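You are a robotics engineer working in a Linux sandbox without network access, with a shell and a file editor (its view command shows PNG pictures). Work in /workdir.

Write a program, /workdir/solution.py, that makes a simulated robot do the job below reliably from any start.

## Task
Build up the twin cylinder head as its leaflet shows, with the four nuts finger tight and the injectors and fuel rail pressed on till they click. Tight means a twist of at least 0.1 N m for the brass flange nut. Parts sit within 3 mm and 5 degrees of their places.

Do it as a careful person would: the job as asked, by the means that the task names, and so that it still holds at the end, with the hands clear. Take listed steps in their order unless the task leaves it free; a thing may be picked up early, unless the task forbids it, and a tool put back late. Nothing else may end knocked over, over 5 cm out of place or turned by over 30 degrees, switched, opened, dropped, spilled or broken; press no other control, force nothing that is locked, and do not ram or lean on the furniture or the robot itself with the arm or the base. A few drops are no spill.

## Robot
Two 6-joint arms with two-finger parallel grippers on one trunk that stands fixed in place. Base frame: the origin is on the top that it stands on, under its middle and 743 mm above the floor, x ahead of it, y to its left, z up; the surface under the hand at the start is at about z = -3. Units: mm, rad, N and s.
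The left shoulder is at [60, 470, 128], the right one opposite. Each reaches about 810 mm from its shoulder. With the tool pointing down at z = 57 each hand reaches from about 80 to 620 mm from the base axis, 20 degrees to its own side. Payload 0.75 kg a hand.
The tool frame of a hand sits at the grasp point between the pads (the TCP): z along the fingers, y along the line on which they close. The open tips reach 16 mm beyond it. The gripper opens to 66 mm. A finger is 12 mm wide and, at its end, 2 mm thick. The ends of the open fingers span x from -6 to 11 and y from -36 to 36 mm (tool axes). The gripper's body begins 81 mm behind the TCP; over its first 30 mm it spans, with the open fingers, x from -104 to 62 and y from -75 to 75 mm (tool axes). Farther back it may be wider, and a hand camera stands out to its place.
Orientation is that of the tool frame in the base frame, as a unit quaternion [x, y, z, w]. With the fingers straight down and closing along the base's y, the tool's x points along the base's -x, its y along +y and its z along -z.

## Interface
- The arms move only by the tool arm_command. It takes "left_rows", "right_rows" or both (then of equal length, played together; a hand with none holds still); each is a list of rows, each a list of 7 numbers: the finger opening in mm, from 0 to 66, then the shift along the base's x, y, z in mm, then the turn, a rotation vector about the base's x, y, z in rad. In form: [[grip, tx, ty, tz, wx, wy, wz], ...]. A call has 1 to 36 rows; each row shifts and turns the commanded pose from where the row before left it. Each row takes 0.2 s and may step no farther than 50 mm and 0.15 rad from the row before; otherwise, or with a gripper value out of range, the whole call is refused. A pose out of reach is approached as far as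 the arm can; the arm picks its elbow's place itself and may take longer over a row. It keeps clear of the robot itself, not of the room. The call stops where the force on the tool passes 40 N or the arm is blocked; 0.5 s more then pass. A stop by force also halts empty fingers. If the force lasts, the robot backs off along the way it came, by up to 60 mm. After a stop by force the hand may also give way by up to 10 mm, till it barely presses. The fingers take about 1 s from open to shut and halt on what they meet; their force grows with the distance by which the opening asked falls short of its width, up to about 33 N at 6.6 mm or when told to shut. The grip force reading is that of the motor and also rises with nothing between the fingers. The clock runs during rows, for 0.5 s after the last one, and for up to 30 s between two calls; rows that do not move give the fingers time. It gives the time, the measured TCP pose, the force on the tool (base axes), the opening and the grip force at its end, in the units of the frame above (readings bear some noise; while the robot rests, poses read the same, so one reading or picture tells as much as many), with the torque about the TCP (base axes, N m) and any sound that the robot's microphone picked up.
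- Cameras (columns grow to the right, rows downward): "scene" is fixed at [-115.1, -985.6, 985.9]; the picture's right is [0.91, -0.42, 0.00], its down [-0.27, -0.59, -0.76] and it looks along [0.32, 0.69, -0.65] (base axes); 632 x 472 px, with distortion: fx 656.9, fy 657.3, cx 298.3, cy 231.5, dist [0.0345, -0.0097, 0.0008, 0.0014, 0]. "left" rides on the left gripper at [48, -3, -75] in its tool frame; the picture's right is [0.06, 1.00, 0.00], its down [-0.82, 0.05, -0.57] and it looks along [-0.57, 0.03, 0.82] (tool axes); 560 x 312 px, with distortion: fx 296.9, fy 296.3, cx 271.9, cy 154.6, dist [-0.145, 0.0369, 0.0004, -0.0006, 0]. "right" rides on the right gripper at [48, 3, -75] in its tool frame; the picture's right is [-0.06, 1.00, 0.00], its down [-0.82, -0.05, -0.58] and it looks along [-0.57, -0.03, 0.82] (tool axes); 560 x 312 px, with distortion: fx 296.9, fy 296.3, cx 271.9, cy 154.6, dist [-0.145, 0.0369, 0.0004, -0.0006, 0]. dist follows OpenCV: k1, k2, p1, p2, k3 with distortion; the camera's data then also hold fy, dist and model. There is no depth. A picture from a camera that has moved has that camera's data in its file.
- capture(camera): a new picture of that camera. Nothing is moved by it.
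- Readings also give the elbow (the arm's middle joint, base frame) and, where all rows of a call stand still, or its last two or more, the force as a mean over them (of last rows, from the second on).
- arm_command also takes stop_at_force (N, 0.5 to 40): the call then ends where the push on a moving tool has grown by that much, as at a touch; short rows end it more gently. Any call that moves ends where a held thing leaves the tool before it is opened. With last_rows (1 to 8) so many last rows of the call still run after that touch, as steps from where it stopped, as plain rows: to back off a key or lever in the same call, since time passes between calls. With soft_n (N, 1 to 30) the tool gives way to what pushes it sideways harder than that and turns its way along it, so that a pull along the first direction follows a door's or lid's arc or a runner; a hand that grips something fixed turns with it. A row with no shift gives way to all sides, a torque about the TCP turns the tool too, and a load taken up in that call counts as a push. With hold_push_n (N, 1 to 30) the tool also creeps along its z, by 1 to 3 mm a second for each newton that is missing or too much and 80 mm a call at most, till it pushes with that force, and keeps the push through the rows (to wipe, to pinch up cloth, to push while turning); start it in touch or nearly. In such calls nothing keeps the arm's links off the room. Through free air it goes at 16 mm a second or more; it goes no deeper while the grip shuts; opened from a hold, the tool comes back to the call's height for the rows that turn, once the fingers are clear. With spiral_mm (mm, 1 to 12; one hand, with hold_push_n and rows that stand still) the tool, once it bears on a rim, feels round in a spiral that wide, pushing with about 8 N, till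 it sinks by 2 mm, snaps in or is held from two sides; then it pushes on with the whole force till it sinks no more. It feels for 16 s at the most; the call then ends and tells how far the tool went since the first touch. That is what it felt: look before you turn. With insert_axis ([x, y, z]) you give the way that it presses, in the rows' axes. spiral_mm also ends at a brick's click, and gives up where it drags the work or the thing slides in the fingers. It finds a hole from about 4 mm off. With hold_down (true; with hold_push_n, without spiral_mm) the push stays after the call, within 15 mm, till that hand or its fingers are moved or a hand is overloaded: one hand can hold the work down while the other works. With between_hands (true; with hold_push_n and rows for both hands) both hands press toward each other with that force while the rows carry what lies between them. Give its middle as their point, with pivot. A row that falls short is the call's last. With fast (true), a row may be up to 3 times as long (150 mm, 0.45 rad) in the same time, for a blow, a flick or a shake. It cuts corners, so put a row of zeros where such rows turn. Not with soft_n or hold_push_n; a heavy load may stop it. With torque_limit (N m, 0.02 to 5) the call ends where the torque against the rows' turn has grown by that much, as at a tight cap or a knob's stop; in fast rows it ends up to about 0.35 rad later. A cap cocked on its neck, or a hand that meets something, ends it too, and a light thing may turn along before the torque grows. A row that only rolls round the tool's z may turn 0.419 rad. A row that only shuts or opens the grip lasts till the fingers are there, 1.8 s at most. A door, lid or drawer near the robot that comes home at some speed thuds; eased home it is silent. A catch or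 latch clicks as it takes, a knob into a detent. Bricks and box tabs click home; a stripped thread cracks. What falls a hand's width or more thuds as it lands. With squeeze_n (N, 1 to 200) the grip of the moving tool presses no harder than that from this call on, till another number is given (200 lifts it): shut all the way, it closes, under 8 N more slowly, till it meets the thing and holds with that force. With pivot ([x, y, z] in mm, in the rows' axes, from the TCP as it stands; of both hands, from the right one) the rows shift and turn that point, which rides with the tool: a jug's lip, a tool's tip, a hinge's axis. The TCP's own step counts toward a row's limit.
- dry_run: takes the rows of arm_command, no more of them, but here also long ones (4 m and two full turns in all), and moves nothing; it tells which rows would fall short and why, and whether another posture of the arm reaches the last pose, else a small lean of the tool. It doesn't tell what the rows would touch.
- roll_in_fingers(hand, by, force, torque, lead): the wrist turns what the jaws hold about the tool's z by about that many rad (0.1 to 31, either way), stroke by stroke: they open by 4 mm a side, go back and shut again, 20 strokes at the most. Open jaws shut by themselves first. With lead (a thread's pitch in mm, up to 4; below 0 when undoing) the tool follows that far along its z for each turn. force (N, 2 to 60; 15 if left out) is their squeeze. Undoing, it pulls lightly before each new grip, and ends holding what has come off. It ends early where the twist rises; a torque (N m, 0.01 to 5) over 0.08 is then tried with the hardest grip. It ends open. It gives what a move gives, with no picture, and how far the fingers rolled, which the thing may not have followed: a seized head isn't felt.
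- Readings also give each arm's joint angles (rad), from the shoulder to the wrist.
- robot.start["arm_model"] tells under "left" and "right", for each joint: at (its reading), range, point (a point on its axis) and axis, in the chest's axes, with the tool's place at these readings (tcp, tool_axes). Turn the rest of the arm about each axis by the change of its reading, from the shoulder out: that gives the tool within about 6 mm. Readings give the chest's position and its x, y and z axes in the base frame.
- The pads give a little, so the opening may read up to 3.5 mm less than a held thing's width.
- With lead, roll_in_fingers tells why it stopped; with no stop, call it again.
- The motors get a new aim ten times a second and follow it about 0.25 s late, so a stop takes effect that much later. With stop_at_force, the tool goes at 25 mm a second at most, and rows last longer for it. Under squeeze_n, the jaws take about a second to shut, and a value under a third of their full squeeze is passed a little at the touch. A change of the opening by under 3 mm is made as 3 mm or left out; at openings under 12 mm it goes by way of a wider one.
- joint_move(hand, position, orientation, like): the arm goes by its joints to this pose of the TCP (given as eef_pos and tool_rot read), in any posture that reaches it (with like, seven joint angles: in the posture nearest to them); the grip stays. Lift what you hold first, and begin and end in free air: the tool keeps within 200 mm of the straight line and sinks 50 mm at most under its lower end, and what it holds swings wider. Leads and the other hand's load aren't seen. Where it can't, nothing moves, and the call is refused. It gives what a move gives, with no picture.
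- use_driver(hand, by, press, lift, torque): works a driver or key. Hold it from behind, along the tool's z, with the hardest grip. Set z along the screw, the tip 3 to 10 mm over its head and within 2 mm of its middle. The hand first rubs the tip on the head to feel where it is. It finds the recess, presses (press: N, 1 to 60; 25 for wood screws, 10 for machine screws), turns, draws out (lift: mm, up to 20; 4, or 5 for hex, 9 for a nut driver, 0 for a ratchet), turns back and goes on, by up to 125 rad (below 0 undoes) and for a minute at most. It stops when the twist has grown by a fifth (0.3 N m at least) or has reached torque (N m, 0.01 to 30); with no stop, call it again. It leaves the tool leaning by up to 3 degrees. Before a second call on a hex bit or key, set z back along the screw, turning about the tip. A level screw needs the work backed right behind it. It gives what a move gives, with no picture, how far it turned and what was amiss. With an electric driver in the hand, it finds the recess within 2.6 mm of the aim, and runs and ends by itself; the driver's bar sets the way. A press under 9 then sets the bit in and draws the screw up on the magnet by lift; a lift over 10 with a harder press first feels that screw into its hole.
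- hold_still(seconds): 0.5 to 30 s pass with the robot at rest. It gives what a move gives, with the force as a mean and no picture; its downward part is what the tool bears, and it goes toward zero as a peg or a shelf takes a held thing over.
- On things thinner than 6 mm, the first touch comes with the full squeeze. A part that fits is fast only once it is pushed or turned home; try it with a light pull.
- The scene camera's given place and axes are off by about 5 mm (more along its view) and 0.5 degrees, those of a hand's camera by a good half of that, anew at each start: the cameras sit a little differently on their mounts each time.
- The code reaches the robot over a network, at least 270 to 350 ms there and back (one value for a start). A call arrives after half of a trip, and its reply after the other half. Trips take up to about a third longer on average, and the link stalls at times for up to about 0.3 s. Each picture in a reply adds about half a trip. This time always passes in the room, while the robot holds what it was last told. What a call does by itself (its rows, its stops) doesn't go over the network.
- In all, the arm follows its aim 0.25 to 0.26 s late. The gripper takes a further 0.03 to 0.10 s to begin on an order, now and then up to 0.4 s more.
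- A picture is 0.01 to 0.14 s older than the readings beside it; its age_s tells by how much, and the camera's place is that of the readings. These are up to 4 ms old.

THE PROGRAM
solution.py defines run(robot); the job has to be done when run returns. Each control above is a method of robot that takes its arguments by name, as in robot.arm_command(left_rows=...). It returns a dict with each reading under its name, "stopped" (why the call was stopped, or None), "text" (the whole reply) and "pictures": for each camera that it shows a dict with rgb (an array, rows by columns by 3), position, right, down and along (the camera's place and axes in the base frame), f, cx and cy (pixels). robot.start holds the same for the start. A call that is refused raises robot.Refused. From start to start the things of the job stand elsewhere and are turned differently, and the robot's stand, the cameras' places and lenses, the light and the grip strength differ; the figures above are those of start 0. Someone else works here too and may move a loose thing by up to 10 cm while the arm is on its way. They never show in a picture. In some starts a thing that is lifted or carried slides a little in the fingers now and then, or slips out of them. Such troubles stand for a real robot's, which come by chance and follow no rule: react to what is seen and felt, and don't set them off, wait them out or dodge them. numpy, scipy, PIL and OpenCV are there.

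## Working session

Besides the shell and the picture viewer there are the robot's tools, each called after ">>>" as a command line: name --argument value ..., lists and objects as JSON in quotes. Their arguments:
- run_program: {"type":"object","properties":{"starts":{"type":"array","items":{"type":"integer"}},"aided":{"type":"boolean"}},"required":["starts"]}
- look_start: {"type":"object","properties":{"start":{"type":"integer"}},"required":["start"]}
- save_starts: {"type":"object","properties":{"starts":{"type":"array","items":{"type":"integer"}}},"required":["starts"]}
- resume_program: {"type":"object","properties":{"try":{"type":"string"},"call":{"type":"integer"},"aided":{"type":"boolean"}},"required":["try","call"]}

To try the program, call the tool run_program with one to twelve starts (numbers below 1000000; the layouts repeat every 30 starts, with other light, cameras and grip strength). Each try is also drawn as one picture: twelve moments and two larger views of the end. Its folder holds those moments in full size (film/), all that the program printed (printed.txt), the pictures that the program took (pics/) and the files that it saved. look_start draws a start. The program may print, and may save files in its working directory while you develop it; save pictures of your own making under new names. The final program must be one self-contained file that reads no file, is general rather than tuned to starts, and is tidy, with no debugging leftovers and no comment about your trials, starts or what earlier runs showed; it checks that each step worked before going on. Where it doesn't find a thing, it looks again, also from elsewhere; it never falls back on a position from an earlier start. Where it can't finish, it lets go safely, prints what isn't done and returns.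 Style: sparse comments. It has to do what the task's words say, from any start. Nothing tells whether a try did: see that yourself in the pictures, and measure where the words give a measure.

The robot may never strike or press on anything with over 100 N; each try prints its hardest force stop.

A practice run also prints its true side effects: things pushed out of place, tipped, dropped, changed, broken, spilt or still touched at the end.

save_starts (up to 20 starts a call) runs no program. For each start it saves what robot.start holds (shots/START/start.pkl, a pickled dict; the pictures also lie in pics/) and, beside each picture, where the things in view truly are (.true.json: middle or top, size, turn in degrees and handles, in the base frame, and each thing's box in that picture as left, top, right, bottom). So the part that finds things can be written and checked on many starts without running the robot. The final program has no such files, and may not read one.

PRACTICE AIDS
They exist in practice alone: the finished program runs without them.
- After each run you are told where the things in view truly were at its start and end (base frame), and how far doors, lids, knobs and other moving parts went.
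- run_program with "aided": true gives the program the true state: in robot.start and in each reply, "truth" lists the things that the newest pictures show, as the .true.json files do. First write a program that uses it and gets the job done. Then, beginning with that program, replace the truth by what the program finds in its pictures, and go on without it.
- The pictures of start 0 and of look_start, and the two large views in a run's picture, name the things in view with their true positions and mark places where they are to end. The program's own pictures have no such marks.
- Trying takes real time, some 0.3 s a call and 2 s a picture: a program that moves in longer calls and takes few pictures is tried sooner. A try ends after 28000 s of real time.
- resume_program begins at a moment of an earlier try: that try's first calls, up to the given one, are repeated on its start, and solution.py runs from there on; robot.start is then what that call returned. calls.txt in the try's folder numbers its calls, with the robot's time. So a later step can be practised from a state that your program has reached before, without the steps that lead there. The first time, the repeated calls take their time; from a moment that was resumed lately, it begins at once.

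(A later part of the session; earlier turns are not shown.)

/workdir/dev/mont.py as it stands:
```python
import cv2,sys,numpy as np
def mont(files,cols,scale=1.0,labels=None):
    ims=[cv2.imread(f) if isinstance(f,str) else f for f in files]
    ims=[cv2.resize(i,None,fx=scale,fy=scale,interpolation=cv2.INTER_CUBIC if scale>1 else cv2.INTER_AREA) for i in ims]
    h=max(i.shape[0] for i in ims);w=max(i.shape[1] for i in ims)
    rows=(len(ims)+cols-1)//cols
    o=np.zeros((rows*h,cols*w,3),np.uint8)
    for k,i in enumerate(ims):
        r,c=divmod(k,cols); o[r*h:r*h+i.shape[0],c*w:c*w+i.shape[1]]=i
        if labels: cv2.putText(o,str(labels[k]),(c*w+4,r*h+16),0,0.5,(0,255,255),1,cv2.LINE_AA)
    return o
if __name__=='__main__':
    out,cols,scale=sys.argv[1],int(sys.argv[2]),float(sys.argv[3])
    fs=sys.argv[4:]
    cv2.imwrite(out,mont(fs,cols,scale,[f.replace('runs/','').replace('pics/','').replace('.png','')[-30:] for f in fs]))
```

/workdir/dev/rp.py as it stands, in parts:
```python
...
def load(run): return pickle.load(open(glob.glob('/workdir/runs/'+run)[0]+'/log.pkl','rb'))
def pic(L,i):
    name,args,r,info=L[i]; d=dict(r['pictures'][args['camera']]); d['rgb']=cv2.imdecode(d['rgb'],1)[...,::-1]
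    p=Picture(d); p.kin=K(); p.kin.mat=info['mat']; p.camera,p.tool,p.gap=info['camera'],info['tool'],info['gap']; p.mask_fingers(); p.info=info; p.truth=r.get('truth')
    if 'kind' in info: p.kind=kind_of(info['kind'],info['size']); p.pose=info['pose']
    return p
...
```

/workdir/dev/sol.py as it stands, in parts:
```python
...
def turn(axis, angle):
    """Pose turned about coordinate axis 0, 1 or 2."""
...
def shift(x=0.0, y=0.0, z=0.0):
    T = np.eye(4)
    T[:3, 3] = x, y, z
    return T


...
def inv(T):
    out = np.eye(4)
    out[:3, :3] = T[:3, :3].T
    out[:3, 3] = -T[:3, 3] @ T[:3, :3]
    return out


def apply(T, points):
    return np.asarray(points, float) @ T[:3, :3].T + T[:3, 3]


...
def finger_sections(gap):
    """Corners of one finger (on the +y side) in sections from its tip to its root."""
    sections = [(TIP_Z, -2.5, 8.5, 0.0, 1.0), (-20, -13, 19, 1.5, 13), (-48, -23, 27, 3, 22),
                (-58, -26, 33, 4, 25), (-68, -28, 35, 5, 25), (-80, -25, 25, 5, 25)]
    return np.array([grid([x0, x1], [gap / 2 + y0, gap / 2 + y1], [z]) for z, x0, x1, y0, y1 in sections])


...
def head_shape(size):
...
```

```bash
cd /workdir && cat src/b_pic.py; cat dev/wrap.py
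```

```text
# ---------------------------------------------------------------- pictures

STEEL, DARK, BRASS, GREEN, RED, MAT = range(6)
WAYS = 8


def camera_pose(data):
    T = shift(*data["position"])
    T[:3, :3] = Rotation.from_matrix(np.array([data["right"], data["down"], data["along"]]).T).as_matrix()
    return T


def finger_sections(gap):
    """Corners of one finger (on the +y side) in sections from its tip to its root."""
    sections = [(TIP_Z, -2.5, 8.5, 0.0, 1.0), (-20, -13, 19, 1.5, 13), (-48, -23, 27, 3, 22),
                (-58, -26, 33, 4, 25), (-68, -28, 35, 5, 25), (-80, -25, 25, 5, 25)]
    return np.array([grid([x0, x1], [gap / 2 + y0, gap / 2 + y1], [z]) for z, x0, x1, y0, y1 in sections])


def sample(image, uv):
    flat = np.asarray(uv, np.float32).reshape(-1, 1, 2)
    parts = [cv2.remap(image, flat[i:i + 30000], None, cv2.INTER_LINEAR) for i in range(0, len(flat), 30000)]
    return np.concatenate(parts).reshape(np.shape(uv)[:-1] + image.shape[2:])


def ramp(values, start, end):
    return np.clip((values - start) / (end - start), 0, 1)


class Picture:
    def __init__(self, data, kin=None, gap=OPEN):
        self.rgb = np.asarray(data["rgb"], np.uint8)
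        self.focal = np.array([data["f"], data.get("fy", data["f"])])
        self.centre = np.array([data["cx"], data["cy"]])
        self.dist = np.array(data.get("dist", np.zeros(5)), float)
        self.kin, self.gap = kin, gap
        self.camera, self.tool = camera_pose(data), None
        self.marks = []
        self.clear = np.ones(self.rgb.shape[:2], np.uint8)
        if kin:
            self.q = kin.read_joints(self.camera @ inv(kin.mount))
            self.slack = np.zeros(6)
            self.update()
            self.mask_fingers()

    def update(self):
        self.tool, self.camera = self.kin.true_poses(self.q + self.slack)

    def mask_fingers(self):
        self.clear[:] = 0
        self.clear[1:-1, 1:-1] = 1
        corners = finger_sections(self.gap)[:5]
        fine = np.concatenate([np.linspace(a, b, 4) for a, b in zip(corners, corners[1:])])
        for side in (1, -1):
            uv = self.project(apply(self.tool, fine * [1, side, 1]))
            for a, b in zip(uv, uv[1:]):
                cv2.fillConvexPoly(self.clear, cv2.convexHull(np.vstack([a, b]).round().astype(np.int32)), 0)
        self.clear = cv2.erode(self.clear, np.ones((3, 3)))

    @property
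    @functools.lru_cache(4)
    def smooth(self):
        return cv2.GaussianBlur(self.rgb.astype(np.float32), (0, 0), 0.7)

    @property
    @functools.lru_cache(2)
    def grey(self):
        return self.smooth.mean(2)

    @property
    @functools.lru_cache(64)
    def tones(self):
        """Maps (0 to 255) of each tone, judged by how the colour differs from the mat's."""
        r, g, b = np.log((self.smooth + 10) / (self.kin.mat + 10)).transpose(2, 0, 1)
        warm, cold = cv2.blur(r - g, (3, 3)), cv2.blur(b - g, (3, 3))
        even = cv2.morphologyEx(cv2.blur(g, (2, 2)), cv2.MORPH_GRADIENT, np.ones((3, 3))) < 0.2
        mat = even & (abs(warm + 0.05) < 0.17) & (abs(cold) < 0.1) & (warm + cold < 0.17) & (abs(g + 0.25) < 0.65)
        maps = [ramp(r, 0.15, 0.45) * ramp(b - g, -0.15, 0) * ramp(r - g, 0.6, 0.45) * ramp(r - g, -0.15, -0.05),
                ramp(g, 0, -0.4) * ramp(r - g, 0.6, 0.45),
                ramp(r - b, 0.15, 0.35) * ramp(b - g, -0.02, -0.12) * ramp(r - g, 0.75, 0.6) * ramp(r - g, -0.05, 0.05),
                ramp(g - np.maximum(r, b) - 0.2 * ramp(g, -0.2, -0.5), 0.05, 0.2),
                ramp(r - g, 0.35, 0.6),
                cv2.morphologyEx(mat * self.clear, cv2.MORPH_OPEN, np.ones((7, 7)))]
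        return (255 * np.array(maps)).astype(np.uint8) * self.clear

    @property
    def eye(self):
        return self.camera[:3, 3]

    def pixels(self, local):
        x = local[..., :2] / np.maximum(local[..., 2:], 1e-3)
        r2 = np.minimum((x * x).sum(-1, keepdims=True), 2.5)
        k1, k2, p1, p2, k3 = self.dist
        skew = np.array([p2, p1])
        x = np.clip(x, -9, 9)
        x = x * (1 + r2 * (k1 + r2 * (k2 + r2 * k3)) + 2 * (x @ skew)[..., None]) + r2 * skew
        return x * self.focal + self.centre

    def project(self, points):
        return self.pixels((points - self.eye) @ self.camera[:3, :3])

    def rays(self, uv):
        x = ((np.asarray(uv, float) - self.centre) / self.focal).reshape(-1, 1, 2)
        x = cv2.undistortPointsIter(x, np.eye(3), self.dist, None, None, (cv2.TERM_CRITERIA_COUNT, 12, 0))[:, 0]
        return (np.c_[x, np.ones(len(x))] @ self.camera[:3, :3].T).reshape(np.shape(uv)[:-1] + (3,))

    def hit(self, uv, z):
        """Where the rays through these pixels meet the level z."""
        rays = self.rays(uv)
        return self.eye + rays * (z - self.eye[2]) / np.minimum(rays[..., 2:], -1e-3)

    def sees(self, points):
        return sample(self.clear, self.project(points)) > 0.99

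    def dark_spots(self):
        """Pixel outlines of the round dark spots on light ground."""
        ground = cv2.morphologyEx(self.grey, cv2.MORPH_CLOSE, cv2.getStructuringElement(cv2.MORPH_ELLIPSE, (31, 31)))
        dark = ((self.grey < 0.62 * ground) & (ground > 50)).astype(np.uint8)
        spots = []
        for outline in cv2.findContours(dark, cv2.RETR_LIST, cv2.CHAIN_APPROX_NONE)[0]:
            area = cv2.contourArea(outline)
            if len(outline) >= 8 and 6 < area < 900:
                _, (a, b), _ = cv2.fitEllipse(outline)
                if area > 0.85 * np.pi * a * b / 4 and b < 3 * a:
                    spots.append(outline[:, 0].astype(float))
        return spots

    def hole_centre(self, T, radius, start=None):
        """Exact pixel of a dark disc's middle that should lie at pose T, or None if it isn't wholly seen."""
        middle = self.project(T[:3, 3])
        circle = ring(1, 24)
        spokes = self.project(apply(T, circle * radius)) - middle
        if norm(spokes).min() < 1.8:
            return None
        uv = middle if start is None else start
        reach = np.linspace(0.45, 1.55, 34)
        basis = circle + EZ
        for _ in range(4):
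            at = uv + spokes[:, None] * reach[:, None]
            values = sample(self.grey, at)
            rise = np.maximum(np.gradient(values, axis=1), 0) ** 3 + 1e-9
            edge = rise @ reach / rise.sum(1)
            fit = np.linalg.lstsq(basis, edge, rcond=None)[0]
            uv = uv + fit[0] * (spokes[0] - spokes[12]) / 2 + fit[1] * (spokes[6] - spokes[18]) / 2
        whole = sample(self.clear, at).min() > 0.99 and np.all(values[:, 0] < 0.8 * values[:, -1])
        return uv if whole and np.std(edge - basis @ fit) < 0.05 and abs(fit[2] - 1) < 0.17 else None


@functools.lru_cache(6)
def evidence(picture, slack):
    """Maps (0 to 255) of edges by their direction, then of the tones."""
    if slack > 1:
        maps = evidence(picture, 1).copy()
        for layer in maps[:WAYS]:
            layer[:] = cv2.blur(cv2.dilate(layer, np.ones((2 * slack - 1,) * 2)), (3, 3)) * picture.clear
        return maps
    level = cv2.blur(picture.grey, (7, 7))[..., None] + 40
    gx, gy = (cv2.Sobel(picture.smooth, -1, i, 1 - i) / 8 / level for i in (1, 0))
    xx, xy, yy = (cv2.transform(a * b, np.ones((1, 3))) for a, b in ((gx, gx), (gx, gy), (gy, gy)))
    strength = np.sqrt(xx + yy) + 1e-6
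    crest = ramp(strength / cv2.dilate(strength, np.ones((3, 3))), 0.35, 0.8) * ramp(strength, 0.02, 0.12)
    cos, sin = (xx - yy) / strength ** 2, 2 * xy / strength ** 2
    maps = [crest * ramp(float(c) * cos + float(s) * sin, 0.3, 0.8) for c, s, _ in ring(1, WAYS)]
    return np.concatenate([(255 * np.array(maps)).astype(np.uint8) * picture.clear, picture.tones])


def finger_tips(pictures):
    """Pixels of the two open fingertips, from pictures with different things behind them."""
    first = pictures[0]
    light = np.log(np.percentile([p.grey for p in pictures], 60, axis=0).astype(np.float32) + 10)
    tips = []
    for side in (1, -1):
        y = side * OPEN / 2
        tip = np.array([TIP_X, y, TIP_Z])
        corners = tip + [[-10.3, side * 0.7, -16], [-5.15, 0, 0], [5.15, 0, 0], [9.3, side * 5.6, -16]]
        uv = first.project(apply(first.tool, corners))
        points = np.vstack([np.linspace(a, b, 12)[1:-1] for a, b in zip(uv, uv[1:])])
        normals = np.repeat(unit(np.diff(uv, axis=0))[:, ::-1] * [1, -1], 10, axis=0)
        normals *= np.sign(((points - uv.mean(0)) * normals).sum(1))[:, None]
        offset = np.zeros(2)
        for span, step, depth in ((26, 1.0, 2.0), (1.5, 0.1, 0.7)):
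            tries = offset + grid(*[np.arange(-span, span + step / 2, step)] * 2)
            at = points + tries[:, None]
            image = light if step == 1.0 else np.exp(light)
            contrast = sample(image, at + depth * normals) - sample(image, at - depth * normals)
            offset = tries[np.sqrt(np.maximum(contrast, 0)).sum(1).argmax()]
        tips.append((tip, first.project(apply(first.tool, tip)) + offset))
    return tips


# ---------------------------------------------------------------- the head, and calibration on it
# Lengths of the head and its parts are for size 1 and are multiplied by the size seen.
# Head frame: origin in the middle of the deck, x away from the manifold, y toward the gear.

MARKS = np.vstack([grid([-37, 37], [-68, 0, 68], [0]), grid([-75], [-40, 40], [-35.7])])
MARK_RADII = np.array([4.55] * 6 + [7.3] * 2)
DECK_HEIGHT = 80.5


class Head:
    """The head's pose and size, found together with the errors of both arms."""

    def __init__(self):
        self.state = None  # x, y, z, yaw, size
        self.pictures = []
        self.tips = {}

    @property
    def size(self):
        return self.state[4]

    @property
    def pose(self):
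        return shift(*self.state[:3]) @ turn(2, self.state[3])

    @property
    def bench(self):
        return self.state[2] - DECK_HEIGHT * self.size

    def at(self, x=0.0, y=0.0, z=0.0):
        return self.pose @ shift(*(self.size * np.array([x, y, z])))

    def match(self, picture):
        """Look for the pattern of the deck's holes anywhere in a picture: (rough state, mark pixels)."""
        found = []
        for outline in picture.dark_spots():
            flat = picture.hit(outline, DECK_HEIGHT - 5)
            width = np.sqrt(cv2.contourArea(flat[:, :2].astype(np.float32)) / np.pi)
            if 2.3 < width < 8 and norm(flat[0] - picture.eye) < 600:
                found.append(outline.mean(0))
        if len(found) < 5:
            return None
        found = np.array(found)
        seen = np.array([picture.hit(found, DECK_HEIGHT - 5 + z)[:, :2] @ [1, 1j] for z in MARKS[:, 2]])
        model = MARKS[:, :2] @ [1, 1j]
        best = (0, None, None, None)
        for i, k in itertools.combinations(range(6), 2):
            factor = (seen[0][:, None] - seen[0]) / (model[i] - model[k])
            for a, b in np.argwhere((np.abs(np.abs(factor) - 1) < 0.2) & (np.abs(np.angle(factor)) < 0.7)):
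                origin = seen[0, a] - factor[a, b] * model[i]
                if self.state is not None and abs(origin - self.state[:2] @ [1, 1j]) > 34:
                    continue
                miss = np.abs((origin + factor[a, b] * model)[:, None] - seen)
                score = np.maximum(0, 1 - (miss.min(1) / 6) ** 2).sum()
                if score > best[0]:
                    best = (score, origin, factor[a, b], miss)
        score, origin, factor, miss = best
        if score < (5.2 if self.state is None else 4.2):
            return None
        state = np.array([origin.real, origin.imag, DECK_HEIGHT - 5, np.angle(factor), abs(factor)])
        return state, {m: found[miss[m].argmin()] for m in range(len(MARKS)) if miss[m].min() < 6}

    def observe(self, picture, search=False):
        """Measure the marks in a picture; without search only where they are expected."""
        state, starts = self.state, dict.fromkeys(range(len(MARKS)))
        if search:
            state, starts = self.match(picture) or (state, {})
        marks = []
        for m, start in starts.items():
            T = shift(*state[:3]) @ turn(2, state[3]) @ shift(*(MARKS[m] * state[4]))
            uv = picture.hole_centre(T, MARK_RADII[m] * state[4], start)
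            if uv is not None:
                marks.append((m, uv))
        if len(marks) < (4 if search else 1):
            return False
        picture.marks = marks
        if self.state is None:
            self.state = state
        if picture not in self.pictures:
            self.pictures.append(picture)
        return True

    def linearise(self, picture):
        """Pixel misses of a picture's marks, and how they change with the head's state and the arm's errors."""
        _, camera, twists = picture.kin.true_poses(picture.q, True)
        points = apply(self.pose, MARKS[[m for m, _ in picture.marks]] * self.size)
        local = apply(inv(camera), points)
        uv = picture.pixels(local)
        slope = np.stack([picture.pixels(local + 1e-3 * row) - uv for row in camera[:3, :3]], -1) / 1e-3
        offsets = points - self.state[:3]
        by_head = np.stack(np.broadcast_arrays(EX, EY, EZ, np.cross(EZ, offsets), offsets / self.size), -1)
        by_arm = -(twists[:, :3] + np.cross(twists[:, 3:], points[:, None])).transpose(0, 2, 1)
        miss = np.array([seen for _, seen in picture.marks]) - uv
        return miss.ravel(), (slope @ by_head).reshape(-1, 5), (slope @ by_arm).reshape(-1, len(twists))

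    def recheck(self, pictures):
        """Measure all marks where they are now expected, and forget pictures that don't agree with the rest."""
        for limit in 6, 3, 2:
            self.pictures = [p for p in self.pictures if np.median(np.abs(self.linearise(p)[0])) < limit]
            self.adjust(3)
            if limit == 3:
                for picture in pictures:
                    picture.update()
                    self.observe(picture)
        for picture in pictures:
            picture.update()
            picture.mask_fingers()

    def adjust(self, rounds=2):
        """Bundle adjustment over all pictures of the head."""
        kins = list(self.tips)
        n = len(kins[0].spread)
        spread = np.concatenate([[200, 200, 10, 1, 0.1]] + [k.spread for k in kins])
        for left in range(rounds - 1, -1, -1):
            value = np.concatenate([[0, 0, self.bench + 5, 0, self.size - 1]] + [k.error for k in kins])
            normal, pull = np.diag(spread ** -2.0), -value / spread ** 2
            for picture in self.pictures:
                miss, by_head, by_arm = self.linearise(picture)
                cols = np.r_[0:5, 5 + n * kins.index(picture.kin) + np.arange(n)]
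                joints = by_arm[:, picture.kin.joint_rows] * 6e-4  # the encoders' steps
                rest = miss
                for _ in range(2):
                    noise = 0.04 + np.repeat(norm(rest.reshape(-1, 2)) ** 2, 2) * 0.2 / 9 ** left
                    weight = np.linalg.inv(np.diag(noise) + joints @ joints.T)
                    rest = noise * (weight @ miss)
                picture.slack = np.clip(6e-4 * joints.T @ weight @ miss, -.002, .002)
                J = np.c_[by_head, by_arm]
                normal[np.ix_(cols, cols)] += J.T @ weight @ J
                pull[cols] += J.T @ weight @ miss
            for number, kin in enumerate(kins):
                picture, tips = self.tips[kin]
                tool, camera, twists = kin.true_poses(picture.q, True)
                cols = kin.tool_at + np.arange(6)
                for tip, seen in tips:
                    point = apply(tool, tip)
                    uv = picture.pixels(apply(inv(camera), point))
                    drift = twists[cols, :3] + np.cross(twists[cols, 3:], point)
                    J = (picture.pixels(apply(inv(camera), point - 1e-5 * drift)) - uv).T / 1e-5
                    at = 5 + n * number + cols
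                    normal[np.ix_(at, at)] += J.T @ J / 0.3 ** 2
                    pull[at] += J.T @ (seen - uv) / 0.3 ** 2
            step = spread * np.linalg.solve(normal * np.outer(spread, spread), pull * spread)
            self.state = self.state + step[:5]
            for number, kin in enumerate(kins):
                kin.error = kin.error + step[5 + n * number:][:n]
        for picture in self.pictures:
            picture.update()


import pickle, time, traceback, sys, os, io, glob
np.set_printoptions(precision=2,suppress=True,linewidth=200)
_dev=open('dev.txt','w')
LOG=[]; TRUTH={}; T0=time.time(); NOW=[0]; JOB=[None]; RB=[None]; CK={}; WORLD=[None]
def D(*a):
    print(f'[{len(LOG)-1} t={NOW[0]:.0f} r={time.time()-T0:.0f}]',*[round(float(x),2) if isinstance(x,(float,np.floating)) else x for x in a],file=_dev,flush=True)
def TAG(tag,**k): LOG[-1][3].update(tag=tag,**k)
def freeze(obj,shared):
    ids={id(v):k for k,v in shared.items()}
    class P(pickle.Pickler):
        def persistent_id(s,o):
            if isinstance(o,type) and globals().get(o.__name__) is o: return 'c'+o.__name__
            return ids.get(id(o))
    b=io.BytesIO(); P(b).dump(obj); return b.getvalue()
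def thaw(data,shared):
    class U(pickle.Unpickler):
        def persistent_load(s,k): return shared[k] if k in shared else globals()[k[1:]]
    return U(io.BytesIO(data)).load()
def snapshot(j):
    return dict(world=WORLD[0],arms=[{k:np.copy(v) if isinstance(v,np.ndarray) else v for k,v in a.__dict__.items() if k not in('robot','kin','last')} for a in j.arms],arm=j.arms.index(j.arm),
        rest=freeze({k:v for k,v in j.__dict__.items() if k not in('robot','arms','arm','head','kinds','survey','room')},shared_of(j)))
def shared_of(j): return {**{f'k{i}':k for i,k in enumerate(j.kinds)},**{f'a{i}':a for i,a in enumerate(j.arms)}}
def key(r): return np.r_[r['left_joint angles'],r['right_joint angles']]
def restore(robot):
    """The job as it was after the call that robot.start comes from, or None at a true start."""
    if robot.start.get('t',0)<1: return None
    best=[]
    for f in sorted(glob.glob('/workdir/runs/*/ckpt.pkl')):
        for n,c in pickle.load(open(f,'rb')).items(): best.append((abs(c['t']-robot.start['t'])*.01+np.abs(c['key']-key(robot.start)).sum(),len(best),f,n,c))
        best=[min(best)] if best else []
    d,_,f,n,c=best[0]; LOG[:0]=[None]*n; D('RESUMED',f,n,d)
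    j=Job.__new__(Job); j.robot=robot; w=thaw(open(c['world'],'rb').read(),{}); WORLD[0]=c['world']
    j.head=w['head']; j.arms=[Arm.__new__(Arm) for _ in range(2)]
    for a,s,k in zip(j.arms,c['arms'],w['kins']): a.__dict__.update(s); a.robot=robot; a.kin=k; clicks=a.clicks; a.note(robot.start); a.clicks=clicks
    j.arm=j.arms[c['arm']]; j.survey=Survey(j.head,w['pictures']); j.kinds=[k(j.head.size) for k in (Tappet,Camshaft,Cap,Nut,Injector,Rail)]
    j.parts=thaw(w['parts'],shared_of(j)); j.phantoms=[]; JOB[0]=j; RB[0]=robot; j.room=None
    j.map_room()
    j.__dict__.update(thaw(c['rest'],shared_of(j)))
    return j
class Proxy:
    def __init__(s,robot):
        s._r=robot; s.start=robot.start; s.Refused=robot.Refused; s.truth=robot.start.get('truth'); s.reply=robot.start
        LOG.append(('start',{},s.pack(robot.start),{}))
    def pack(s,r):
        r=dict(r); r['pictures']={c:{**p,'rgb':cv2.imencode('.png',p['rgb'][...,::-1])[1]} for c,p in r.get('pictures',{}).items()}; return r
    def __getattr__(s,n):
        def f(**k):
            if WORLD[0] and 'left_joint angles' in s.reply: CK[len(LOG)-1]=dict(snapshot(JOB[0]),t=s.reply['t'],key=key(s.reply))
            r=s.reply=getattr(s._r,n)(**k)
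            LOG.append((n,k,s.pack(r),{})); NOW[0]=r.get('t',NOW[0]); s.truth=r.get('truth')
            ex={a:b for a,b in r.items() if not a.startswith(('left_','right_','chest','left joints','right joints','stopped in')) and a not in('t','text','truth','pictures','taken','stops so far') and b is not None}
            if ex and 'torque grew' not in str(ex): D('  !',str(ex).replace('; the commanded pose is now the measured one','')[:190])
            return r
        return f
def keep_world(j):
    os.makedirs('/workdir/cache/w',exist_ok=True); WORLD[0]=f'/workdir/cache/w/{int(time.time())}_{os.getpid()}.pkl'
    open(WORLD[0],'wb').write(freeze(dict(head=j.head,kins=[a.kin for a in j.arms],pictures=j.survey.pictures,parts=freeze(j.parts,shared_of(j))),{})); D('world',WORLD[0])
def guarded(fn,robot):
    try: fn(Proxy(robot))
    except Exception: D(traceback.format_exc()); print(traceback.format_exc()[-400:])
    D('end cpu',time.process_time())
    pickle.dump(LOG,open('log.pkl','wb')); pickle.dump(CK,open('ckpt.pkl','wb'))
```

View /workdir/start0/pics/000_scene.png

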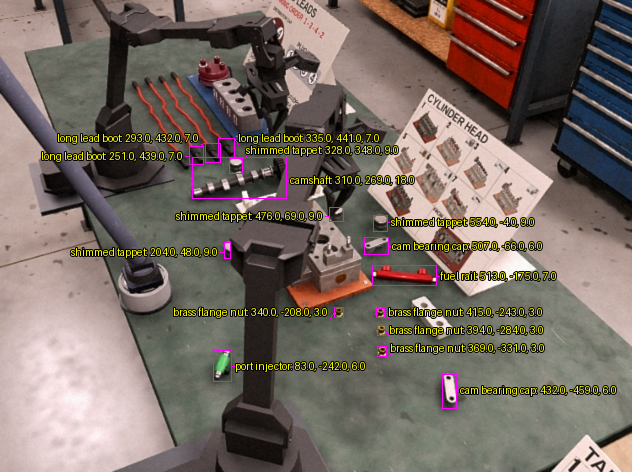

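```bash
cd /workdir && cat dev/e6.py; cut -c1-170 runs/024_start12/dev.txt | head -60; cat dev/tplan.py
```

```text
def inhand(j): return min([p for p in j.parts if p.seat is None],key=lambda p:norm(p.middle-j.arm.pose[:3,3]))
def st(j,tag,part):
    part.pose=j.arm.pose@j.held; r=RB[0].reply; h=j.arm.hand
    D(tag,hp(j,part.pose),'tilt',f1(np.degrees(part.pose[:2,2]@j.head.pose[:2,:2])),'F',r[h+'_force'],'M',r[h+'_moment'],tru(part))
def experiment(j):
    arm=j.arm; part=inhand(j); kind=part.kind; seat=j.head.pose@kind.seats[0]; move=j._move
    j.room.update([p for p in j.parts if p is not part])
    arm.glide(shift(z=30)@arm.pose,8)
    goal=move.target@inv(j.held); rise=kind.entry-kind.release
    j.travel(shift(z=rise+25)@goal,part=part)
    arm.glide(shift(z=rise+5)@goal,10); arm.settle(shift(z=rise+4)@goal,.5,2); st(j,'above',part)
    arm.glide(shift(z=rise-7)@goal,3,free=False); st(j,'down',part); arm.look()
    arm.set_grip(arm.gap+5); st(j,'open',part); arm.look()
    arm.glide(goal,3,free=False); st(j,'down',part); arm.look()
    j.let_go(); miss=j.misfit(part,seat); j.room.update(j.parts)
    j.touch(shift(z=2)@seat@shift(0,0,8*kind.size)@turn(2,QUARTER)); arm=j.arm
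    for F in range(6,36,3):
        arm.press(-F*EZ); D(RB[0].reply[arm.hand+'_force'],tru(part))
        if RB[0].reply['stopped'] or RB[0].reply.get('heard'): break
    arm.relax(); j.back_off(); j.misfit(part,seat)
[979 t=0 r=1254] RESUMED /workdir/runs/021_start12/ckpt.pkl 979 0.0
[987 t=1773 r=1283] above [-75.0 0.4 39.1] tilt [0.3 -0.2] F [0.1, -3.7, 1.0] M [-0.09, 0.12, 0.1] truth-mine [-2.4 -2.7 0.3] tilt 0 yaw 88.0
[988 t=1775 r=1285] down [-74.9 -0.0 32.8] tilt [-0.8 -0.0] F [0.3, -0.7, 4.9] M [-0.23, 0.08, 0.03] truth-mine [-2.6 -2.2 -0.2] tilt 1 yaw 88.0
[990 t=1776 r=1287] open [-75.1 -0.2 30.1] tilt [-0.3 -0.3] F [-0.6, 0.6, 1.4] M [0.03, -0.09, -0.09] truth-mine [-1.3 -3.1 -2.5] tilt 1 yaw 88.0
[992 t=1779 r=1289] down [-75.3 0.5 27.4] tilt [-0.2 -0.2] F [-0.8, -4.4, 0.5] M [0.06, -0.08, -0.1] truth-mine [-1.1 -4.8 -2.7] tilt 0 yaw 88.0
[997 t=1784 r=1293]  misfit 0.51 [0.0 -0.2 2.1] [-0.5 0.1 -1.1] truth-mine [-1.4 -4.0 0.2] tilt 0 yaw 88.0
[1002 t=1798 r=1301]   press [-0.0 -0.0 -6.0] [-77.5 0.9 49.7] gap 0.0
[1002 t=1798 r=1301] [-2.3, -6.1, 7.6] truth-mine [-1.4 -4.0 0.2] tilt 0 yaw 88.0
[1003 t=1800 r=1303]   press [-0.0 -0.0 -9.0] [-78.0 0.7 49.7] gap 0.0
[1003 t=1800 r=1303] [-1.3, -1.8, 11.0] truth-mine [-1.4 -4.0 0.2] tilt 0 yaw 88.0
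[1004 t=1802 r=1305]   press [-0.0 -0.0 -12.0] [-77.6 1.0 49.7] gap 0.0
[1004 t=1802 r=1305] [2.0, 2.2, 17.5] truth-mine [-1.4 -3.0 0.2] tilt 0 yaw 88.0
[1005 t=1804 r=1306]   press [-0.0 -0.0 -15.0] [-77.4 1.1 49.8] gap 0.0
[1005 t=1804 r=1306] [0.8, 0.4, 20.1] truth-mine [-1.4 -3.0 0.2] tilt 0 yaw 88.0
[1006 t=1806 r=1308]   press [-0.0 -0.0 -18.0] [-77.0 0.9 49.8] gap 0.0
[1006 t=1806 r=1308] [1.0, 0.7, 21.3] truth-mine [-1.4 -3.0 0.2] tilt 0 yaw 88.0
[1007 t=1808 r=1309]   ! {'heard': 'snap'}
[1007 t=1808 r=1309]   press [-0.0 -0.0 -21.0] [-76.9 0.6 48.3] gap 0.0
[1007 t=1808 r=1309] [-1.4, -5.8, 19.2] truth-mine [-0.4 -4.0 -0.8] tilt 0 yaw 88.0
[1011 t=1812 r=1313]  misfit 0.69 [0.6 -0.0 0.7] [-0.2 0.5 -0.2] truth-mine [-0.9 -4.2 0.6] tilt 0 yaw 88.0
[1011 t=1812 r=1313] end cpu 3.67
from off import *
import time
KINDS=[Tappet,Camshaft,Cap,Nut,Injector,Rail]
def world(s):
    f=f'/tmp/world{s}.pkl'
    arms,head,pics,truth=quick(s); arms=list(arms.values()); sv=Survey(head,[p for p in pics if p.tag in('start','survey','cal')]); kinds=[K(head.size) for K in KINDS]
    if not os.path.exists(f):
        pickle.dump([sv.find(k,k.rests[:2 if isinstance(k,(Camshaft,Injector)) else 1]) for k in kinds],open(f,'wb'))
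    F=pickle.load(open(f,'rb')); parts=[Part(k,T) for k,x in zip(kinds,F) for _,T in x[:len(k.seats)]]
    return arms,head,sv,kinds,parts,F,Room(sv,parts,[a.kin.shoulder for a in arms])
if __name__=='__main__':
  for s in eval(sys.argv[1]):
    arms,head,sv,kinds,parts,F,room=world(s); t0=time.time(); out=[]
    for k,x in zip(kinds,F):
        n=len(k.seats); o=[f'{k.name[:3]}[{int(100*x[n-1][0])}/{int(100*x[n][0]) if len(x)>n else 0}]']
        for seat in (k.seats[::-1] if k.name=='injector' else k.seats):
            G=head.pose@seat; goals=[shift(z=k.release)@G]; per=[G@turn(2,y) for y in np.arange(1,12)*np.pi/6] if k.name=='injector' else []
            txt=''
            for it in range(4):
                ms=[]
                for p in parts:
                    if p.kind is k and p.seat is None: room.update([q for q in parts if q is not p]); ms.append((room.plan(arms,p,goals,per,0),p))
                m,p=min(ms,key=lambda m:m[0].cost); p.pose=m.target
                txt+=m.arm.hand[0].upper()+(f'{m.cost:.0f}' if it==0 else '')
                if m.seats: break
            p.seat=1; o.append(txt)
        out.append(' '.join(o))
    print(s,' | '.join(out),f'{time.time()-t0:.0f}s',flush=True)
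```

```bash
cd /workdir && grep -c "left the tool" runs/0{19,20,21}*/dev.txt; grep -B3 -A1 "left the tool" runs/0{19,20,21}*/dev.txt | cut -c6-230 | grep -v "^$" | head -50; for r in runs/0{19,20,21}*; do echo $r $(grep -c DONE $r/dev.txt) $(tail -2 $r/dev.txt | head -1 | cut -c1-100); done
```

```text
runs/019_start12/dev.txt:0
runs/019_start2/dev.txt:1
runs/019_start29/dev.txt:0
runs/019_start5/dev.txt:0
runs/020_start1/dev.txt:1
runs/020_start12/dev.txt:0
runs/020_start17/dev.txt:0
runs/020_start2/dev.txt:1
runs/020_start29/dev.txt:0
runs/020_start5/dev.txt:0
runs/021_start12/dev.txt:0
runs/021_start17/dev.txt:2
019_start2/dev.txt-[362 t=648 r=545]   twist q6 -2.64 [22.4 94.6 68.1] gap 11.8  [123.0]
019_start2/dev.txt-[368 t=659 r=555]   twist q6 -2.65 [23.7 94.6 68.3] gap 11.8  [122.0]
019_start2/dev.txt-[372 t=666 r=562]   twist q6 2.37 [22.9 90.2 68.3] gap 12.0 STOP [122.0]
019_start2/dev.txt:[379 t=675 r=571]   ! {'stopped': 'stopped in row 6 (left hand): the held thing left the tool'}
019_start2/dev.txt-[379 t=675 r=571] SETBACK in twist : it slipped out of the fingers
020_start1/dev.txt-[131 t=264 r=242]  spot 0.89 [-0.1 1.0 -1.0] z -1.1 truth-mine [-2.7 0.5 1.3] tilt 0 yaw -23.0
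020_start1/dev.txt-[133 t=266 r=243]  spot 0.86 [0.4 0.4 -0.0] z -1.1 truth-mine [-3.1 0.1 1.4] tilt 0 yaw -23.0
020_start1/dev.txt-[137 t=272 r=247]  feel 0.62 alt 0.86 gap -0.9 [0.2 0.0 -1.9][-0.1 -0.4 0.0] at [-144.4 42.3 -81.6] truth-mine [-2.2 0.7 1.3] tilt 0 yaw -23.0
020_start1/dev.txt:[138 t=275 r=249]   ! {'stopped': 'stopped in row 6 (left hand): the held thing left the tool'}
020_start1/dev.txt-[138 t=275 r=249] SETBACK in pick : it slipped out of the fingers
020_start2/dev.txt-[520 t=940 r=837]  sight 0.67 [-0.3 0.1 0.0] yaw 25 truth-mine [5.5 3.1 1.1] tilt 0 yaw 88.0
020_start2/dev.txt-[525 t=948 r=845]   twist q6 2.60 [23.1 -95.3 66.3] gap 11.9  [122.0]
020_start2/dev.txt-[528 t=952 r=849]  sight 0.61 [0.3 0.1 0.0] yaw 25 truth-mine [4.9 3.1 0.2] tilt 0 yaw 147.0
020_start2/dev.txt:[532 t=958 r=854]   ! {'stopped': 'stopped in row 4 (right hand): the held thing left the tool'}
020_start2/dev.txt-[532 t=958 r=854] SETBACK in twist : it slipped out of the fingers
021_start17/dev.txt-[298 t=517 r=394]  spot 0.98 [-0.0 0.0 -0.9] z -1.0 truth-mine [8.7 1.1 0.3] tilt 0 yaw -29.0
021_start17/dev.txt-[300 t=520 r=395]  spot 0.98 [0.2 0.1 -0.8] z -1.7 truth-mine [8.5 1.0 1.1] tilt 0 yaw -29.0
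021_start17/dev.txt-[305 t=526 r=399]  feel 0.93 alt 0.98 gap -0.6 [-0.3 -0.4 -0.8][-0.4 -0.1 -0.2] at [-75.4 -298.9 -82.5] truth-mine [8.2 0.6 1.2] tilt 0 yaw -29.0
021_start17/dev.txt:[306 t=529 r=401]   ! {'stopped': 'stopped in row 6 (right hand): the held thing left the tool'}
021_start17/dev.txt-[306 t=529 r=401] SETBACK in pick : it slipped out of the fingers
021_start17/dev.txt-[1024 t=1780 r=1486]  spot 0.52 [2.4 1.0 0.0] z 0.0 truth-mine [7.6 1.0 -1.2] tilt 97 yaw -60.0
021_start17/dev.txt-[1026 t=1783 r=1487]  spot 0.67 [-2.1 -1.5 -0.3] z -0.2 truth-mine [9.7 2.5 -0.9] tilt 97 yaw -60.0
021_start17/dev.txt-[1031 t=1789 r=1491]  feel 0.64 alt 0.67 gap -0.3 [0.4 0.3 -0.5][0.1 -0.2 0.2] at [101.5 -370.0 -70.6] truth-mine [9.8 2.0 -0.9] tilt 97 yaw -60.0
021_start17/dev.txt:[1033 t=1797 r=1498]   ! {'stopped': 'stopped in row 22 (right hand): the held thing left the tool', 'heard': 'thud, thud'}
021_start17/dev.txt-[1033 t=1797 r=1498] SETBACK in travel : it slipped out of the fingers
runs/019_start12 2 [267 t=548 r=419] SETBACK in install : tappet: it wasn't where it had been seen
runs/019_start2 7 [460 t=824 r=756] SETBACK in install : nut: it wasn't where it had been seen
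runs/019_start29 3 [287 t=621 r=462] SETBACK in install : tappet: it wasn't where it had been seen
runs/019_start5 3 [326 t=670 r=502] SETBACK in install : tappet: it wasn't where it had been seen
runs/020_start1 4 [679 t=1087 r=1113] SETBACK in install : camshaft: it doesn't sit right
runs/020_start12 14 [1100 t=1945 r=1734] DONE fuel rail 0
runs/020_start17 14 [817 t=1504 r=1363] DONE fuel rail 0
runs/020_start2 14 [1025 t=1771 r=1603] DONE fuel rail 0
runs/020_start29 4 [324 t=583 r=508] SETBACK in install : camshaft: the fingers didn't get round it
runs/020_start5 4 [294 t=554 r=491] SETBACK in install : camshaft: the arm was blocked
runs/021_start12 14 [1195 t=2122 r=1758] DONE fuel rail 0
runs/021_start17 13 [1043 t=1815 r=1508] SETBACK in install : fuel rail: it wasn't where it had been seen
```

```bash
cd /workdir && sed -n '1,400p' runs/020_start1/dev.txt | grep -v "^\[.*\]  feel" | cut -c1-150 | sed -n '8,75p'
```

```text
[109 t=230 r=213] == install tappet 1
[109 t=230 r=214] plan left cost 0 grip 0 from [475.2 171.7 2.7] SEAT
[111 t=233 r=216]  spot 0.89 [0.3 1.1 -0.3] z -0.3 truth-mine [-2.5 2.2 0.6] tilt 0 yaw -23.0
[113 t=236 r=218]  spot 0.80 [0.2 -0.2 0.4] z 0.0 truth-mine [-2.7 2.4 0.2] tilt 0 yaw -23.0
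[129 t=261 r=239]  misfit 0.75 [0.6 0.8 1.4] [-0.1 0.1 -0.0] truth-mine [-1.9 1.3 -0.2] tilt 0 yaw -24.0
[129 t=261 r=239] DONE tappet 1
[129 t=261 r=239] == install tappet 2
[129 t=261 r=239] plan left cost 0 grip 0 from [202.8 102.5 2.6] SEAT
[131 t=264 r=242]  spot 0.89 [-0.1 1.0 -1.0] z -1.1 truth-mine [-2.7 0.5 1.3] tilt 0 yaw -23.0
[133 t=266 r=243]  spot 0.86 [0.4 0.4 -0.0] z -1.1 truth-mine [-3.1 0.1 1.4] tilt 0 yaw -23.0
[138 t=275 r=249]   ! {'stopped': 'stopped in row 6 (left hand): the held thing left the tool'}
[138 t=275 r=249] SETBACK in pick : it slipped out of the fingers
[142 t=281 r=253] plan left cost 0 grip 1 from [202.2 104.3 1.7] SEAT
[144 t=287 r=257]  spot 0.64 [-0.3 -1.0 0.1] z -0.9 truth-mine [-1.9 1.7 1.1] tilt 0 yaw -18.0
[146 t=290 r=259]  spot 0.37 [-0.0 0.2 0.8] z -0.1 truth-mine [-1.8 1.4 0.4] tilt 0 yaw -18.0
[163 t=316 r=283]  misfit 0.55 [-0.7 -0.3 -1.3] [0.7 -0.2 0.0] truth-mine [-0.4 2.5 2.5] tilt 0 yaw -40.0
[163 t=316 r=283] DONE tappet 2
[163 t=316 r=283] == install tappet 3
[163 t=316 r=283] plan left cost 1 grip 0 from [418.8 479.4 2.8] SEAT
[165 t=322 r=286]  spot 0.62 [-0.6 -0.8 -0.8] z -0.8 truth-mine [-4.2 5.4 1.1] tilt 0 yaw -172.0
[167 t=324 r=288]  spot 0.64 [0.1 -0.6 -0.7] z -1.6 truth-mine [-4.3 6.0 1.8] tilt 0 yaw -172.0
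[249 t=437 r=401] SETBACK in lower : it wouldn't go into its place
[258 t=461 r=419] plan left cost 1 grip 1 from [418.8 479.4 2.8] SEAT
[260 t=463 r=421]  spot 0.60 [0.2 0.2 -0.8] z -0.8 truth-mine [-4.0 5.3 1.1] tilt 0 yaw -171.0
[262 t=465 r=423]  spot 0.66 [0.0 -0.6 -0.6] z -1.5 truth-mine [-4.0 5.9 1.7] tilt 0 yaw -171.0
[278 t=493 r=448]  misfit 0.33 [-0.2 0.8 0.1] [-0.9 -0.4 0.1] truth-mine [-1.4 0.1 9.1] tilt 14 yaw 175.0
[278 t=493 r=448] DONE tappet 3
[278 t=493 r=448] == install camshaft 0
[278 t=493 r=448] plan left cost 4 grip 9 from [391.2 266.8 28.0] SEAT
[280 t=499 r=452]  spot 0.51 [1.2 -0.5 0.2] z 8.2 truth-mine [3.6 2.7 -0.1] tilt 0 yaw 173.0
[282 t=501 r=454]  spot 0.52 [-0.0 0.2 -0.2] z 8.3 truth-mine [3.6 2.5 0.1] tilt 0 yaw 173.0
[379 t=637 r=614] SETBACK in lower : it wouldn't go into its place
[387 t=658 r=634] plan left cost 4 grip 2 from [391.2 266.8 28.0] SEAT
[389 t=665 r=639]  spot 0.55 [-0.3 0.2 -0.0] z 7.7 truth-mine [5.2 2.0 0.1] tilt 12 yaw 173.0
[389 t=665 r=639] plan left cost 3 grip 7 from [390.8 267.0 27.9] SEAT
[391 t=672 r=644]  spot 0.53 [1.2 -0.5 0.5] z 7.9 truth-mine [4.0 2.5 -0.4] tilt 12 yaw 173.0
[393 t=675 r=646]  spot 0.64 [0.2 -0.0 -0.2] z 7.9 truth-mine [3.8 2.5 -0.2] tilt 12 yaw 173.0
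[480 t=798 r=794] SETBACK in lower : it wouldn't go into its place
[488 t=819 r=813] plan left cost 3 grip 10 from [390.8 267.0 27.9] SEAT
[490 t=826 r=818]  spot 0.66 [-0.9 -0.4 -0.4] z 7.0 truth-mine [5.0 2.3 0.5] tilt 19 yaw 173.0
[492 t=829 r=820]  spot 0.56 [-0.0 0.0 0.5] z 8.1 truth-mine [5.0 2.3 -0.0] tilt 19 yaw 173.0
[588 t=964 r=988]  misfit 0.28 [-0.0 0.1 6.4] [0.9 0.1 -2.0] truth-mine [-0.6 5.9 -1.2] tilt 5 yaw -97.0
[588 t=964 r=988] SETBACK in fit : it doesn't sit right
[592 t=971 r=992] plan left cost 2 grip 8 from [332.6 60.1 99.2] SEAT
[594 t=973 r=993]  spot 0.48 [0.1 -3.8 -1.8] z 83.0 truth-mine [-0.7 9.7 0.7] tilt 5 yaw -97.0
[596 t=976 r=995]  spot 0.32 [0.1 -0.4 0.0] z 82.7 truth-mine [-0.8 10.1 0.6] tilt 5 yaw -97.0
[675 t=1080 r=1109]  misfit 0.20 [-0.5 -0.1 6.6] [1.2 0.0 -1.7] truth-mine [0.1 5.1 -1.5] tilt 4 yaw -97.0
[675 t=1080 r=1109] SETBACK in fit : it doesn't sit right
[679 t=1087 r=1113] SETBACK in install : camshaft: it doesn't sit right
[680 t=1092 r=1115] end cpu 52.87
```

```bash
cd /workdir && awk -F'[][ ]' '$2>=168 && $2<=279' runs/020_start1/dev.txt | cut -c1-170 | awk 'NR<=9 || NR>=40'; cat dev/rp.py | head -30
```

```text
[171 t=329 r=292]  feel 0.42 alt 0.64 gap -0.9 [1.0 0.1 -1.6][0.0 -0.2 0.0] at [35.5 469.0 -82.1] truth-mine [-4.2 6.1 1.7] tilt 0 yaw -172.0
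[175 t=342 r=306]  feel 0.55 alt 0.58 gap -0.9 [1.5 -0.0 -1.8][-0.3 -0.8 0.0] at [2.4 59.8 29.0] truth-mine [-2.0 0.8 1.2] tilt 1 yaw -5.0
[183 t=353 r=316]  feel 0.57 alt 0.64 gap -0.9 [1.6 -0.0 -2.0][-0.6 -1.2 0.0] at [0.6 57.4 -1.7] truth-mine [-1.9 0.6 0.8] tilt 1 yaw -5.0
[185 t=355 r=319]  feel 0.60 alt 0.62 gap -0.9 [1.6 -0.0 -2.1][-0.8 -1.5 0.0] at [0.5 57.5 -1.6] truth-mine [-1.8 0.5 0.7] tilt 1 yaw -5.0
[187 t=358 r=322]  feel 0.63 alt 0.65 gap -0.9 [1.7 -0.1 -2.2][-1.0 -1.7 0.0] at [0.3 57.6 -1.3] truth-mine [-1.8 0.5 0.5] tilt 2 yaw -5.0
[189 t=361 r=324]  feel 0.59 alt 0.63 gap -0.9 [1.6 -0.1 -2.2][-1.2 -1.7 0.0] at [-0.9 58.5 5.9] truth-mine [-0.9 0.6 0.8] tilt 1 yaw -5.0
[193 t=366 r=330]  feel 0.61 alt 0.64 gap -0.9 [1.7 -0.1 -2.2][-1.3 -1.8 0.0] at [0.2 59.7 -2.6] truth-mine [-1.8 0.5 0.6] tilt 2 yaw -5.0
[195 t=369 r=333]  feel 0.59 alt 0.62 gap -0.9 [1.0 0.1 -2.1][-0.9 -1.4 0.0] at [0.0 60.9 -3.8] truth-mine [-1.7 0.2 1.8] tilt 5 yaw -5.0
[197 t=371 r=335]  feel 0.56 alt 0.57 gap -0.9 [0.9 0.1 -2.0][-0.7 -1.2 0.0] at [-0.1 61.0 -4.2] truth-mine [-1.6 0.0 1.2] tilt 5 yaw -5.0
# replay helpers for full runs: pics(run) -> {call: Picture with .info}
import sys,glob,pickle; sys.path.insert(0,'/workdir/dev')
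from sol import *
from mont import mont
np.set_printoptions(precision=2,suppress=True,linewidth=200)
class K: pass
_kinds={}
def kind_of(name,size):
    key=(name,round(size,3))
    if key not in _kinds: _kinds[key]=globals()[name](size)
    return _kinds[key]
def load(run): return pickle.load(open(glob.glob('/workdir/runs/'+run)[0]+'/log.pkl','rb'))
def pic(L,i):
    name,args,r,info=L[i]; d=dict(r['pictures'][args['camera']]); d['rgb']=cv2.imdecode(d['rgb'],1)[...,::-1]
    p=Picture(d); p.kin=K(); p.kin.mat=info['mat']; p.camera,p.tool,p.gap=info['camera'],info['tool'],info['gap']; p.mask_fingers(); p.info=info; p.truth=r.get('truth')
    if 'kind' in info: p.kind=kind_of(info['kind'],info['size']); p.pose=info['pose']
    return p
def draw(p,shape,poses,size=400,pad=25):
    uv=p.project(apply(poses[-1],shape.corners)); lo=np.clip(uv.min(0)-pad,0,[550,300]).astype(int); hi=np.clip(uv.max(0)+pad,lo+8,[560,312]).astype(int)
    sc=size/max(hi-lo); im=cv2.resize(np.ascontiguousarray(p.rgb[lo[1]:hi[1],lo[0]:hi[0],::-1]),None,fx=sc,fy=sc,interpolation=cv2.INTER_CUBIC); im=(255*(im/255)**.7).astype(np.uint8)
    for T,col in zip(poses[::-1],[(255,255,0),(255,0,255)]):
        for u in (p.project(apply(T,shape.seen_edges(p,T)[0]))-lo+.5)*sc-.5: cv2.circle(im,tuple(np.clip(u,-999,9999).round().astype(int).tolist()),1 if size>250 else 0,col,-1)
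    return im
if __name__=='__main__':
    cols,size=int(sys.argv[1]),int(sys.argv[2]); ims,names=[],[]
    for a in sys.argv[3:]:
        if '_' in a: L=load(a); continue
        p=pic(L,int(a)); names.append(a+' '+p.info['tag'])
        ims.append(draw(p,p.kind.shape,[p.pose],size) if 'kind' in p.info else cv2.resize((255*(p.rgb[...,::-1]/255)**.7).astype(np.uint8),None,fx=size/560,fy=size/560,interpolation=cv2.INTER_AREA))
    cv2.imwrite('/workdir/v/a.jpg',mont(ims,cols,1,names))
```

```bash
cd /workdir && cat > /tmp/t1.py <<'E'
import sys; sys.path.insert(0,'/workdir/dev')
from rp import *
for run in sorted(glob.glob('/workdir/runs/02[01]_*')):
    L=load(run.split('/')[-1]); st=[e[3]['state'] for e in L if e and e[3].get('tag')=='explored'][0]
    H=shift(*st[:3])@turn(2,st[3]); k=st[4]; hs=head_shape(k); last=None; out=[]
    for i,e in enumerate(L):
        if e and e[3].get('tag')=='feel' and e[3]['kind']=='Tappet':
            p=apply(inv(H),e[3]['pose'][:3,3])/k
            if abs(p[0])<6 and -20<p[2]<3:
                c=finger_sections(e[3]['gap'])[:5]; f=np.concatenate([np.linspace(a,b,20) for a,b in zip(c,c[1:])])
                f=np.concatenate([np.linspace(f[:,a],f[:,b],8) for a,b in ((0,1),(1,3),(3,2),(2,0))]).reshape(-1,3); f=np.vstack([f,f*[1,-1,1]])
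                P=apply(inv(H)@e[3]['tool'],f); d=[(P@pl[:,:3].T+pl[:,3]).max(1).min() for pl in hs.planes[3:]]
                if last is None or i-last>4: out.append(f'| {i} y{p[1]:.0f} clr {min(d):.1f} x{p[0]:.1f} y{abs(p[1])-(21 if abs(p[1])<40 else 58.9):.1f} z')
                out[-1]+=f' {p[2]:.0f}'; last=i
    print(run[-11:],*out)
E
python3 /tmp/t1.py | cut -c1-700
```

```text
/020_start1 | 103 y-58 clr 10.1 x-0.0 y-0.5 z -2 -10 | 125 y-20 clr 22.9 x-0.2 y-0.7 z -8 | 157 y21 clr 24.8 x-0.3 y-0.4 z -1 -10 | 183 y57 clr 7.0 x0.6 y-1.5 z -2 -2 -1 | 193 y60 clr 4.7 x0.2 y0.8 z -3 -4 -4 1 | 207 y60 clr 5.9 x1.8 y0.7 z -2 -3 -2 2 | 221 y59 clr 6.0 x-0.3 y0.4 z -3 -1 -1 | 235 y60 clr 7.1 x0.1 y1.2 z -3 -3 -4 | 245 y57 clr 10.8 x0.4 y-1.6 z -1 -1 | 274 y56 clr 14.8 x-0.2 y-3.1 z -6
020_start12 | 116 y-59 clr 10.4 x-0.0 y0.5 z -3 -9 | 141 y-21 clr 43.7 x0.0 y-0.5 z -10 | 159 y20 clr 27.5 x-0.5 y-0.6 z -3 -8 | 181 y60 clr 10.7 x0.9 y1.4 z -5 -10
020_start17 | 99 y-60 clr 8.4 x1.1 y1.1 z -4 -7 | 126 y-21 clr 45.1 x-1.0 y0.3 z -3 -10 | 152 y21 clr 15.8 x0.5 y0.2 z -7 | 169 y59 clr 2.2 x-0.1 y-0.1 z -7
/020_start2 | 99 y-58 clr 8.7 x0.0 y-0.7 z -10 | 118 y-20 clr 24.1 x0.5 y-0.6 z -4 -7 | 140 y21 clr 26.4 x0.2 y0.4 z -6 -8 | 162 y58 clr 9.5 x-0.1 y-0.5 z -8
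020_start29 | 97 y-59 clr 13.7 x-0.1 y0.2 z -6 | 123 y-21 clr 31.7 x-0.6 y-0.2 z -7 | 152 y22 clr 8.0 x-0.7 y0.5 z -9 | 178 y54 clr 0.8 x-1.4 y-4.5 z 1 -1 | 213 y56 clr 0.9 x-2.1 y-3.2 z 2 2 | 264 y59 clr 12.2 x0.4 y0.6 z -5 -7
/020_start5 | 102 y-59 clr 13.2 x0.7 y-0.2 z -4 -4 -4 | 116 y-59 clr 12.8 x0.3 y-0.1 z -3 -4 -11 | 143 y-21 clr 27.3 x0.6 y-0.4 z -5 -8 | 171 y21 clr 30.7 x1.5 y0.1 z -7 | 210 y59 clr 13.8 x-0.3 y0.2 z -4 -9
021_start12 | 116 y-58 clr 16.4 x0.1 y-1.2 z -10 | 140 y-22 clr 41.7 x-1.1 y0.9 z -2 -12 | 163 y21 clr 28.5 x0.4 y0.1 z -7 | 183 y59 clr 10.3 x0.3 y-0.3 z -6 -9
021_start17 | 102 y-61 clr 9.4 x1.2 y2.0 z -5 -9 | 126 y-20 clr 44.2 x-0.2 y-0.6 z -8 | 148 y21 clr 16.0 x-0.3 y-0.4 z -8 | 174 y58 clr 1.6 x0.3 y-0.5 z -3 -2 -2 | 183 y58 clr 1.4 x0.3 y-0.4 z -2 -2 -2 | 197 y58 clr 1.5 x1.0 y-0.5 z -2 -2 -2 | 206 y58 clr 1.7 x0.6 y-0.5 z -0 -2 -2 | 218 y58 clr 1.8 x-0.4 y-0.8 z -2 -2 -2 | 228 y59 clr 1.5 x0.3 y-0.4 z -2 -2 -2 | 262 y59 clr 2.5 x-0.2 y-0.1 z -9
```

```bash
cd /workdir && cat > /tmp/t2.py <<'E'
import sys; sys.path.insert(0,'/workdir/dev')
from rp import *
L=load('020_start1'); st=[e[3]['state'] for e in L if e and e[3].get('tag')=='explored'][0]; H=shift(*st[:3])@turn(2,st[3]); k=st[4]
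for i in list(range(181,198))+list(range(270,279)):
    r=L[i][2]; t=[t for t in r['truth'] if 'tappet' in t['name']]
    t=max(t,key=lambda t:apply(inv(H),t['centre'])[1])
    print(i,L[i][0][:3],(np.array(r['left_force'])@H[:3,:3]).round(1),(np.array(r['left_moment'])@H[:3,:3]).round(2),(apply(inv(H),t['centre'])/k).round(1),t['tilt'], (L[i][3]['tool'][:3,1:3].T@H[:3,:3]).ravel() if 'tool' in L[i][3] else '')
print([(apply(inv(H),t['centre'])/k).round(1) for t in L[278][2]['truth'] if 'tappet' in t['name']],k)
ims=[cv2.resize((255*(pic(L,i).rgb[...,::-1]/255)**.7).astype(np.uint8),None,fx=1,fy=1) for i in (175,185,274,278)]
cv2.imwrite('/workdir/v/a.jpg',mont(ims,2,1,['175','185','274','278']))
E
python3 /tmp/t2.py
```

```text
181 arm [-1.   1.8 -2. ] [-0.05 -0.09  0.02] [-2.7 58.7 19.5] 1 
182 arm [ 0.  -0.2 15.5] [-0.05  0.11 -0.01] [-1.5 57.8 11.9] 1 Traceback (most recent call last):
  File "/tmp/t2.py", line 7, in <module>
    print(i,L[i][0][:3],(np.array(r['left_force'])@H[:3,:3]).round(1),(np.array(r['left_moment'])@H[:3,:3]).round(2),(apply(inv(H),t['centre'])/k).round(1),t['tilt'], (L[i][3]['tool'][:3,1:3].T@H[:3,:3]).ravel() if 'tool' in L[i][3] else '')
                                  ~^^^^^^^^^^^^^^
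KeyError: 'left_force'
```

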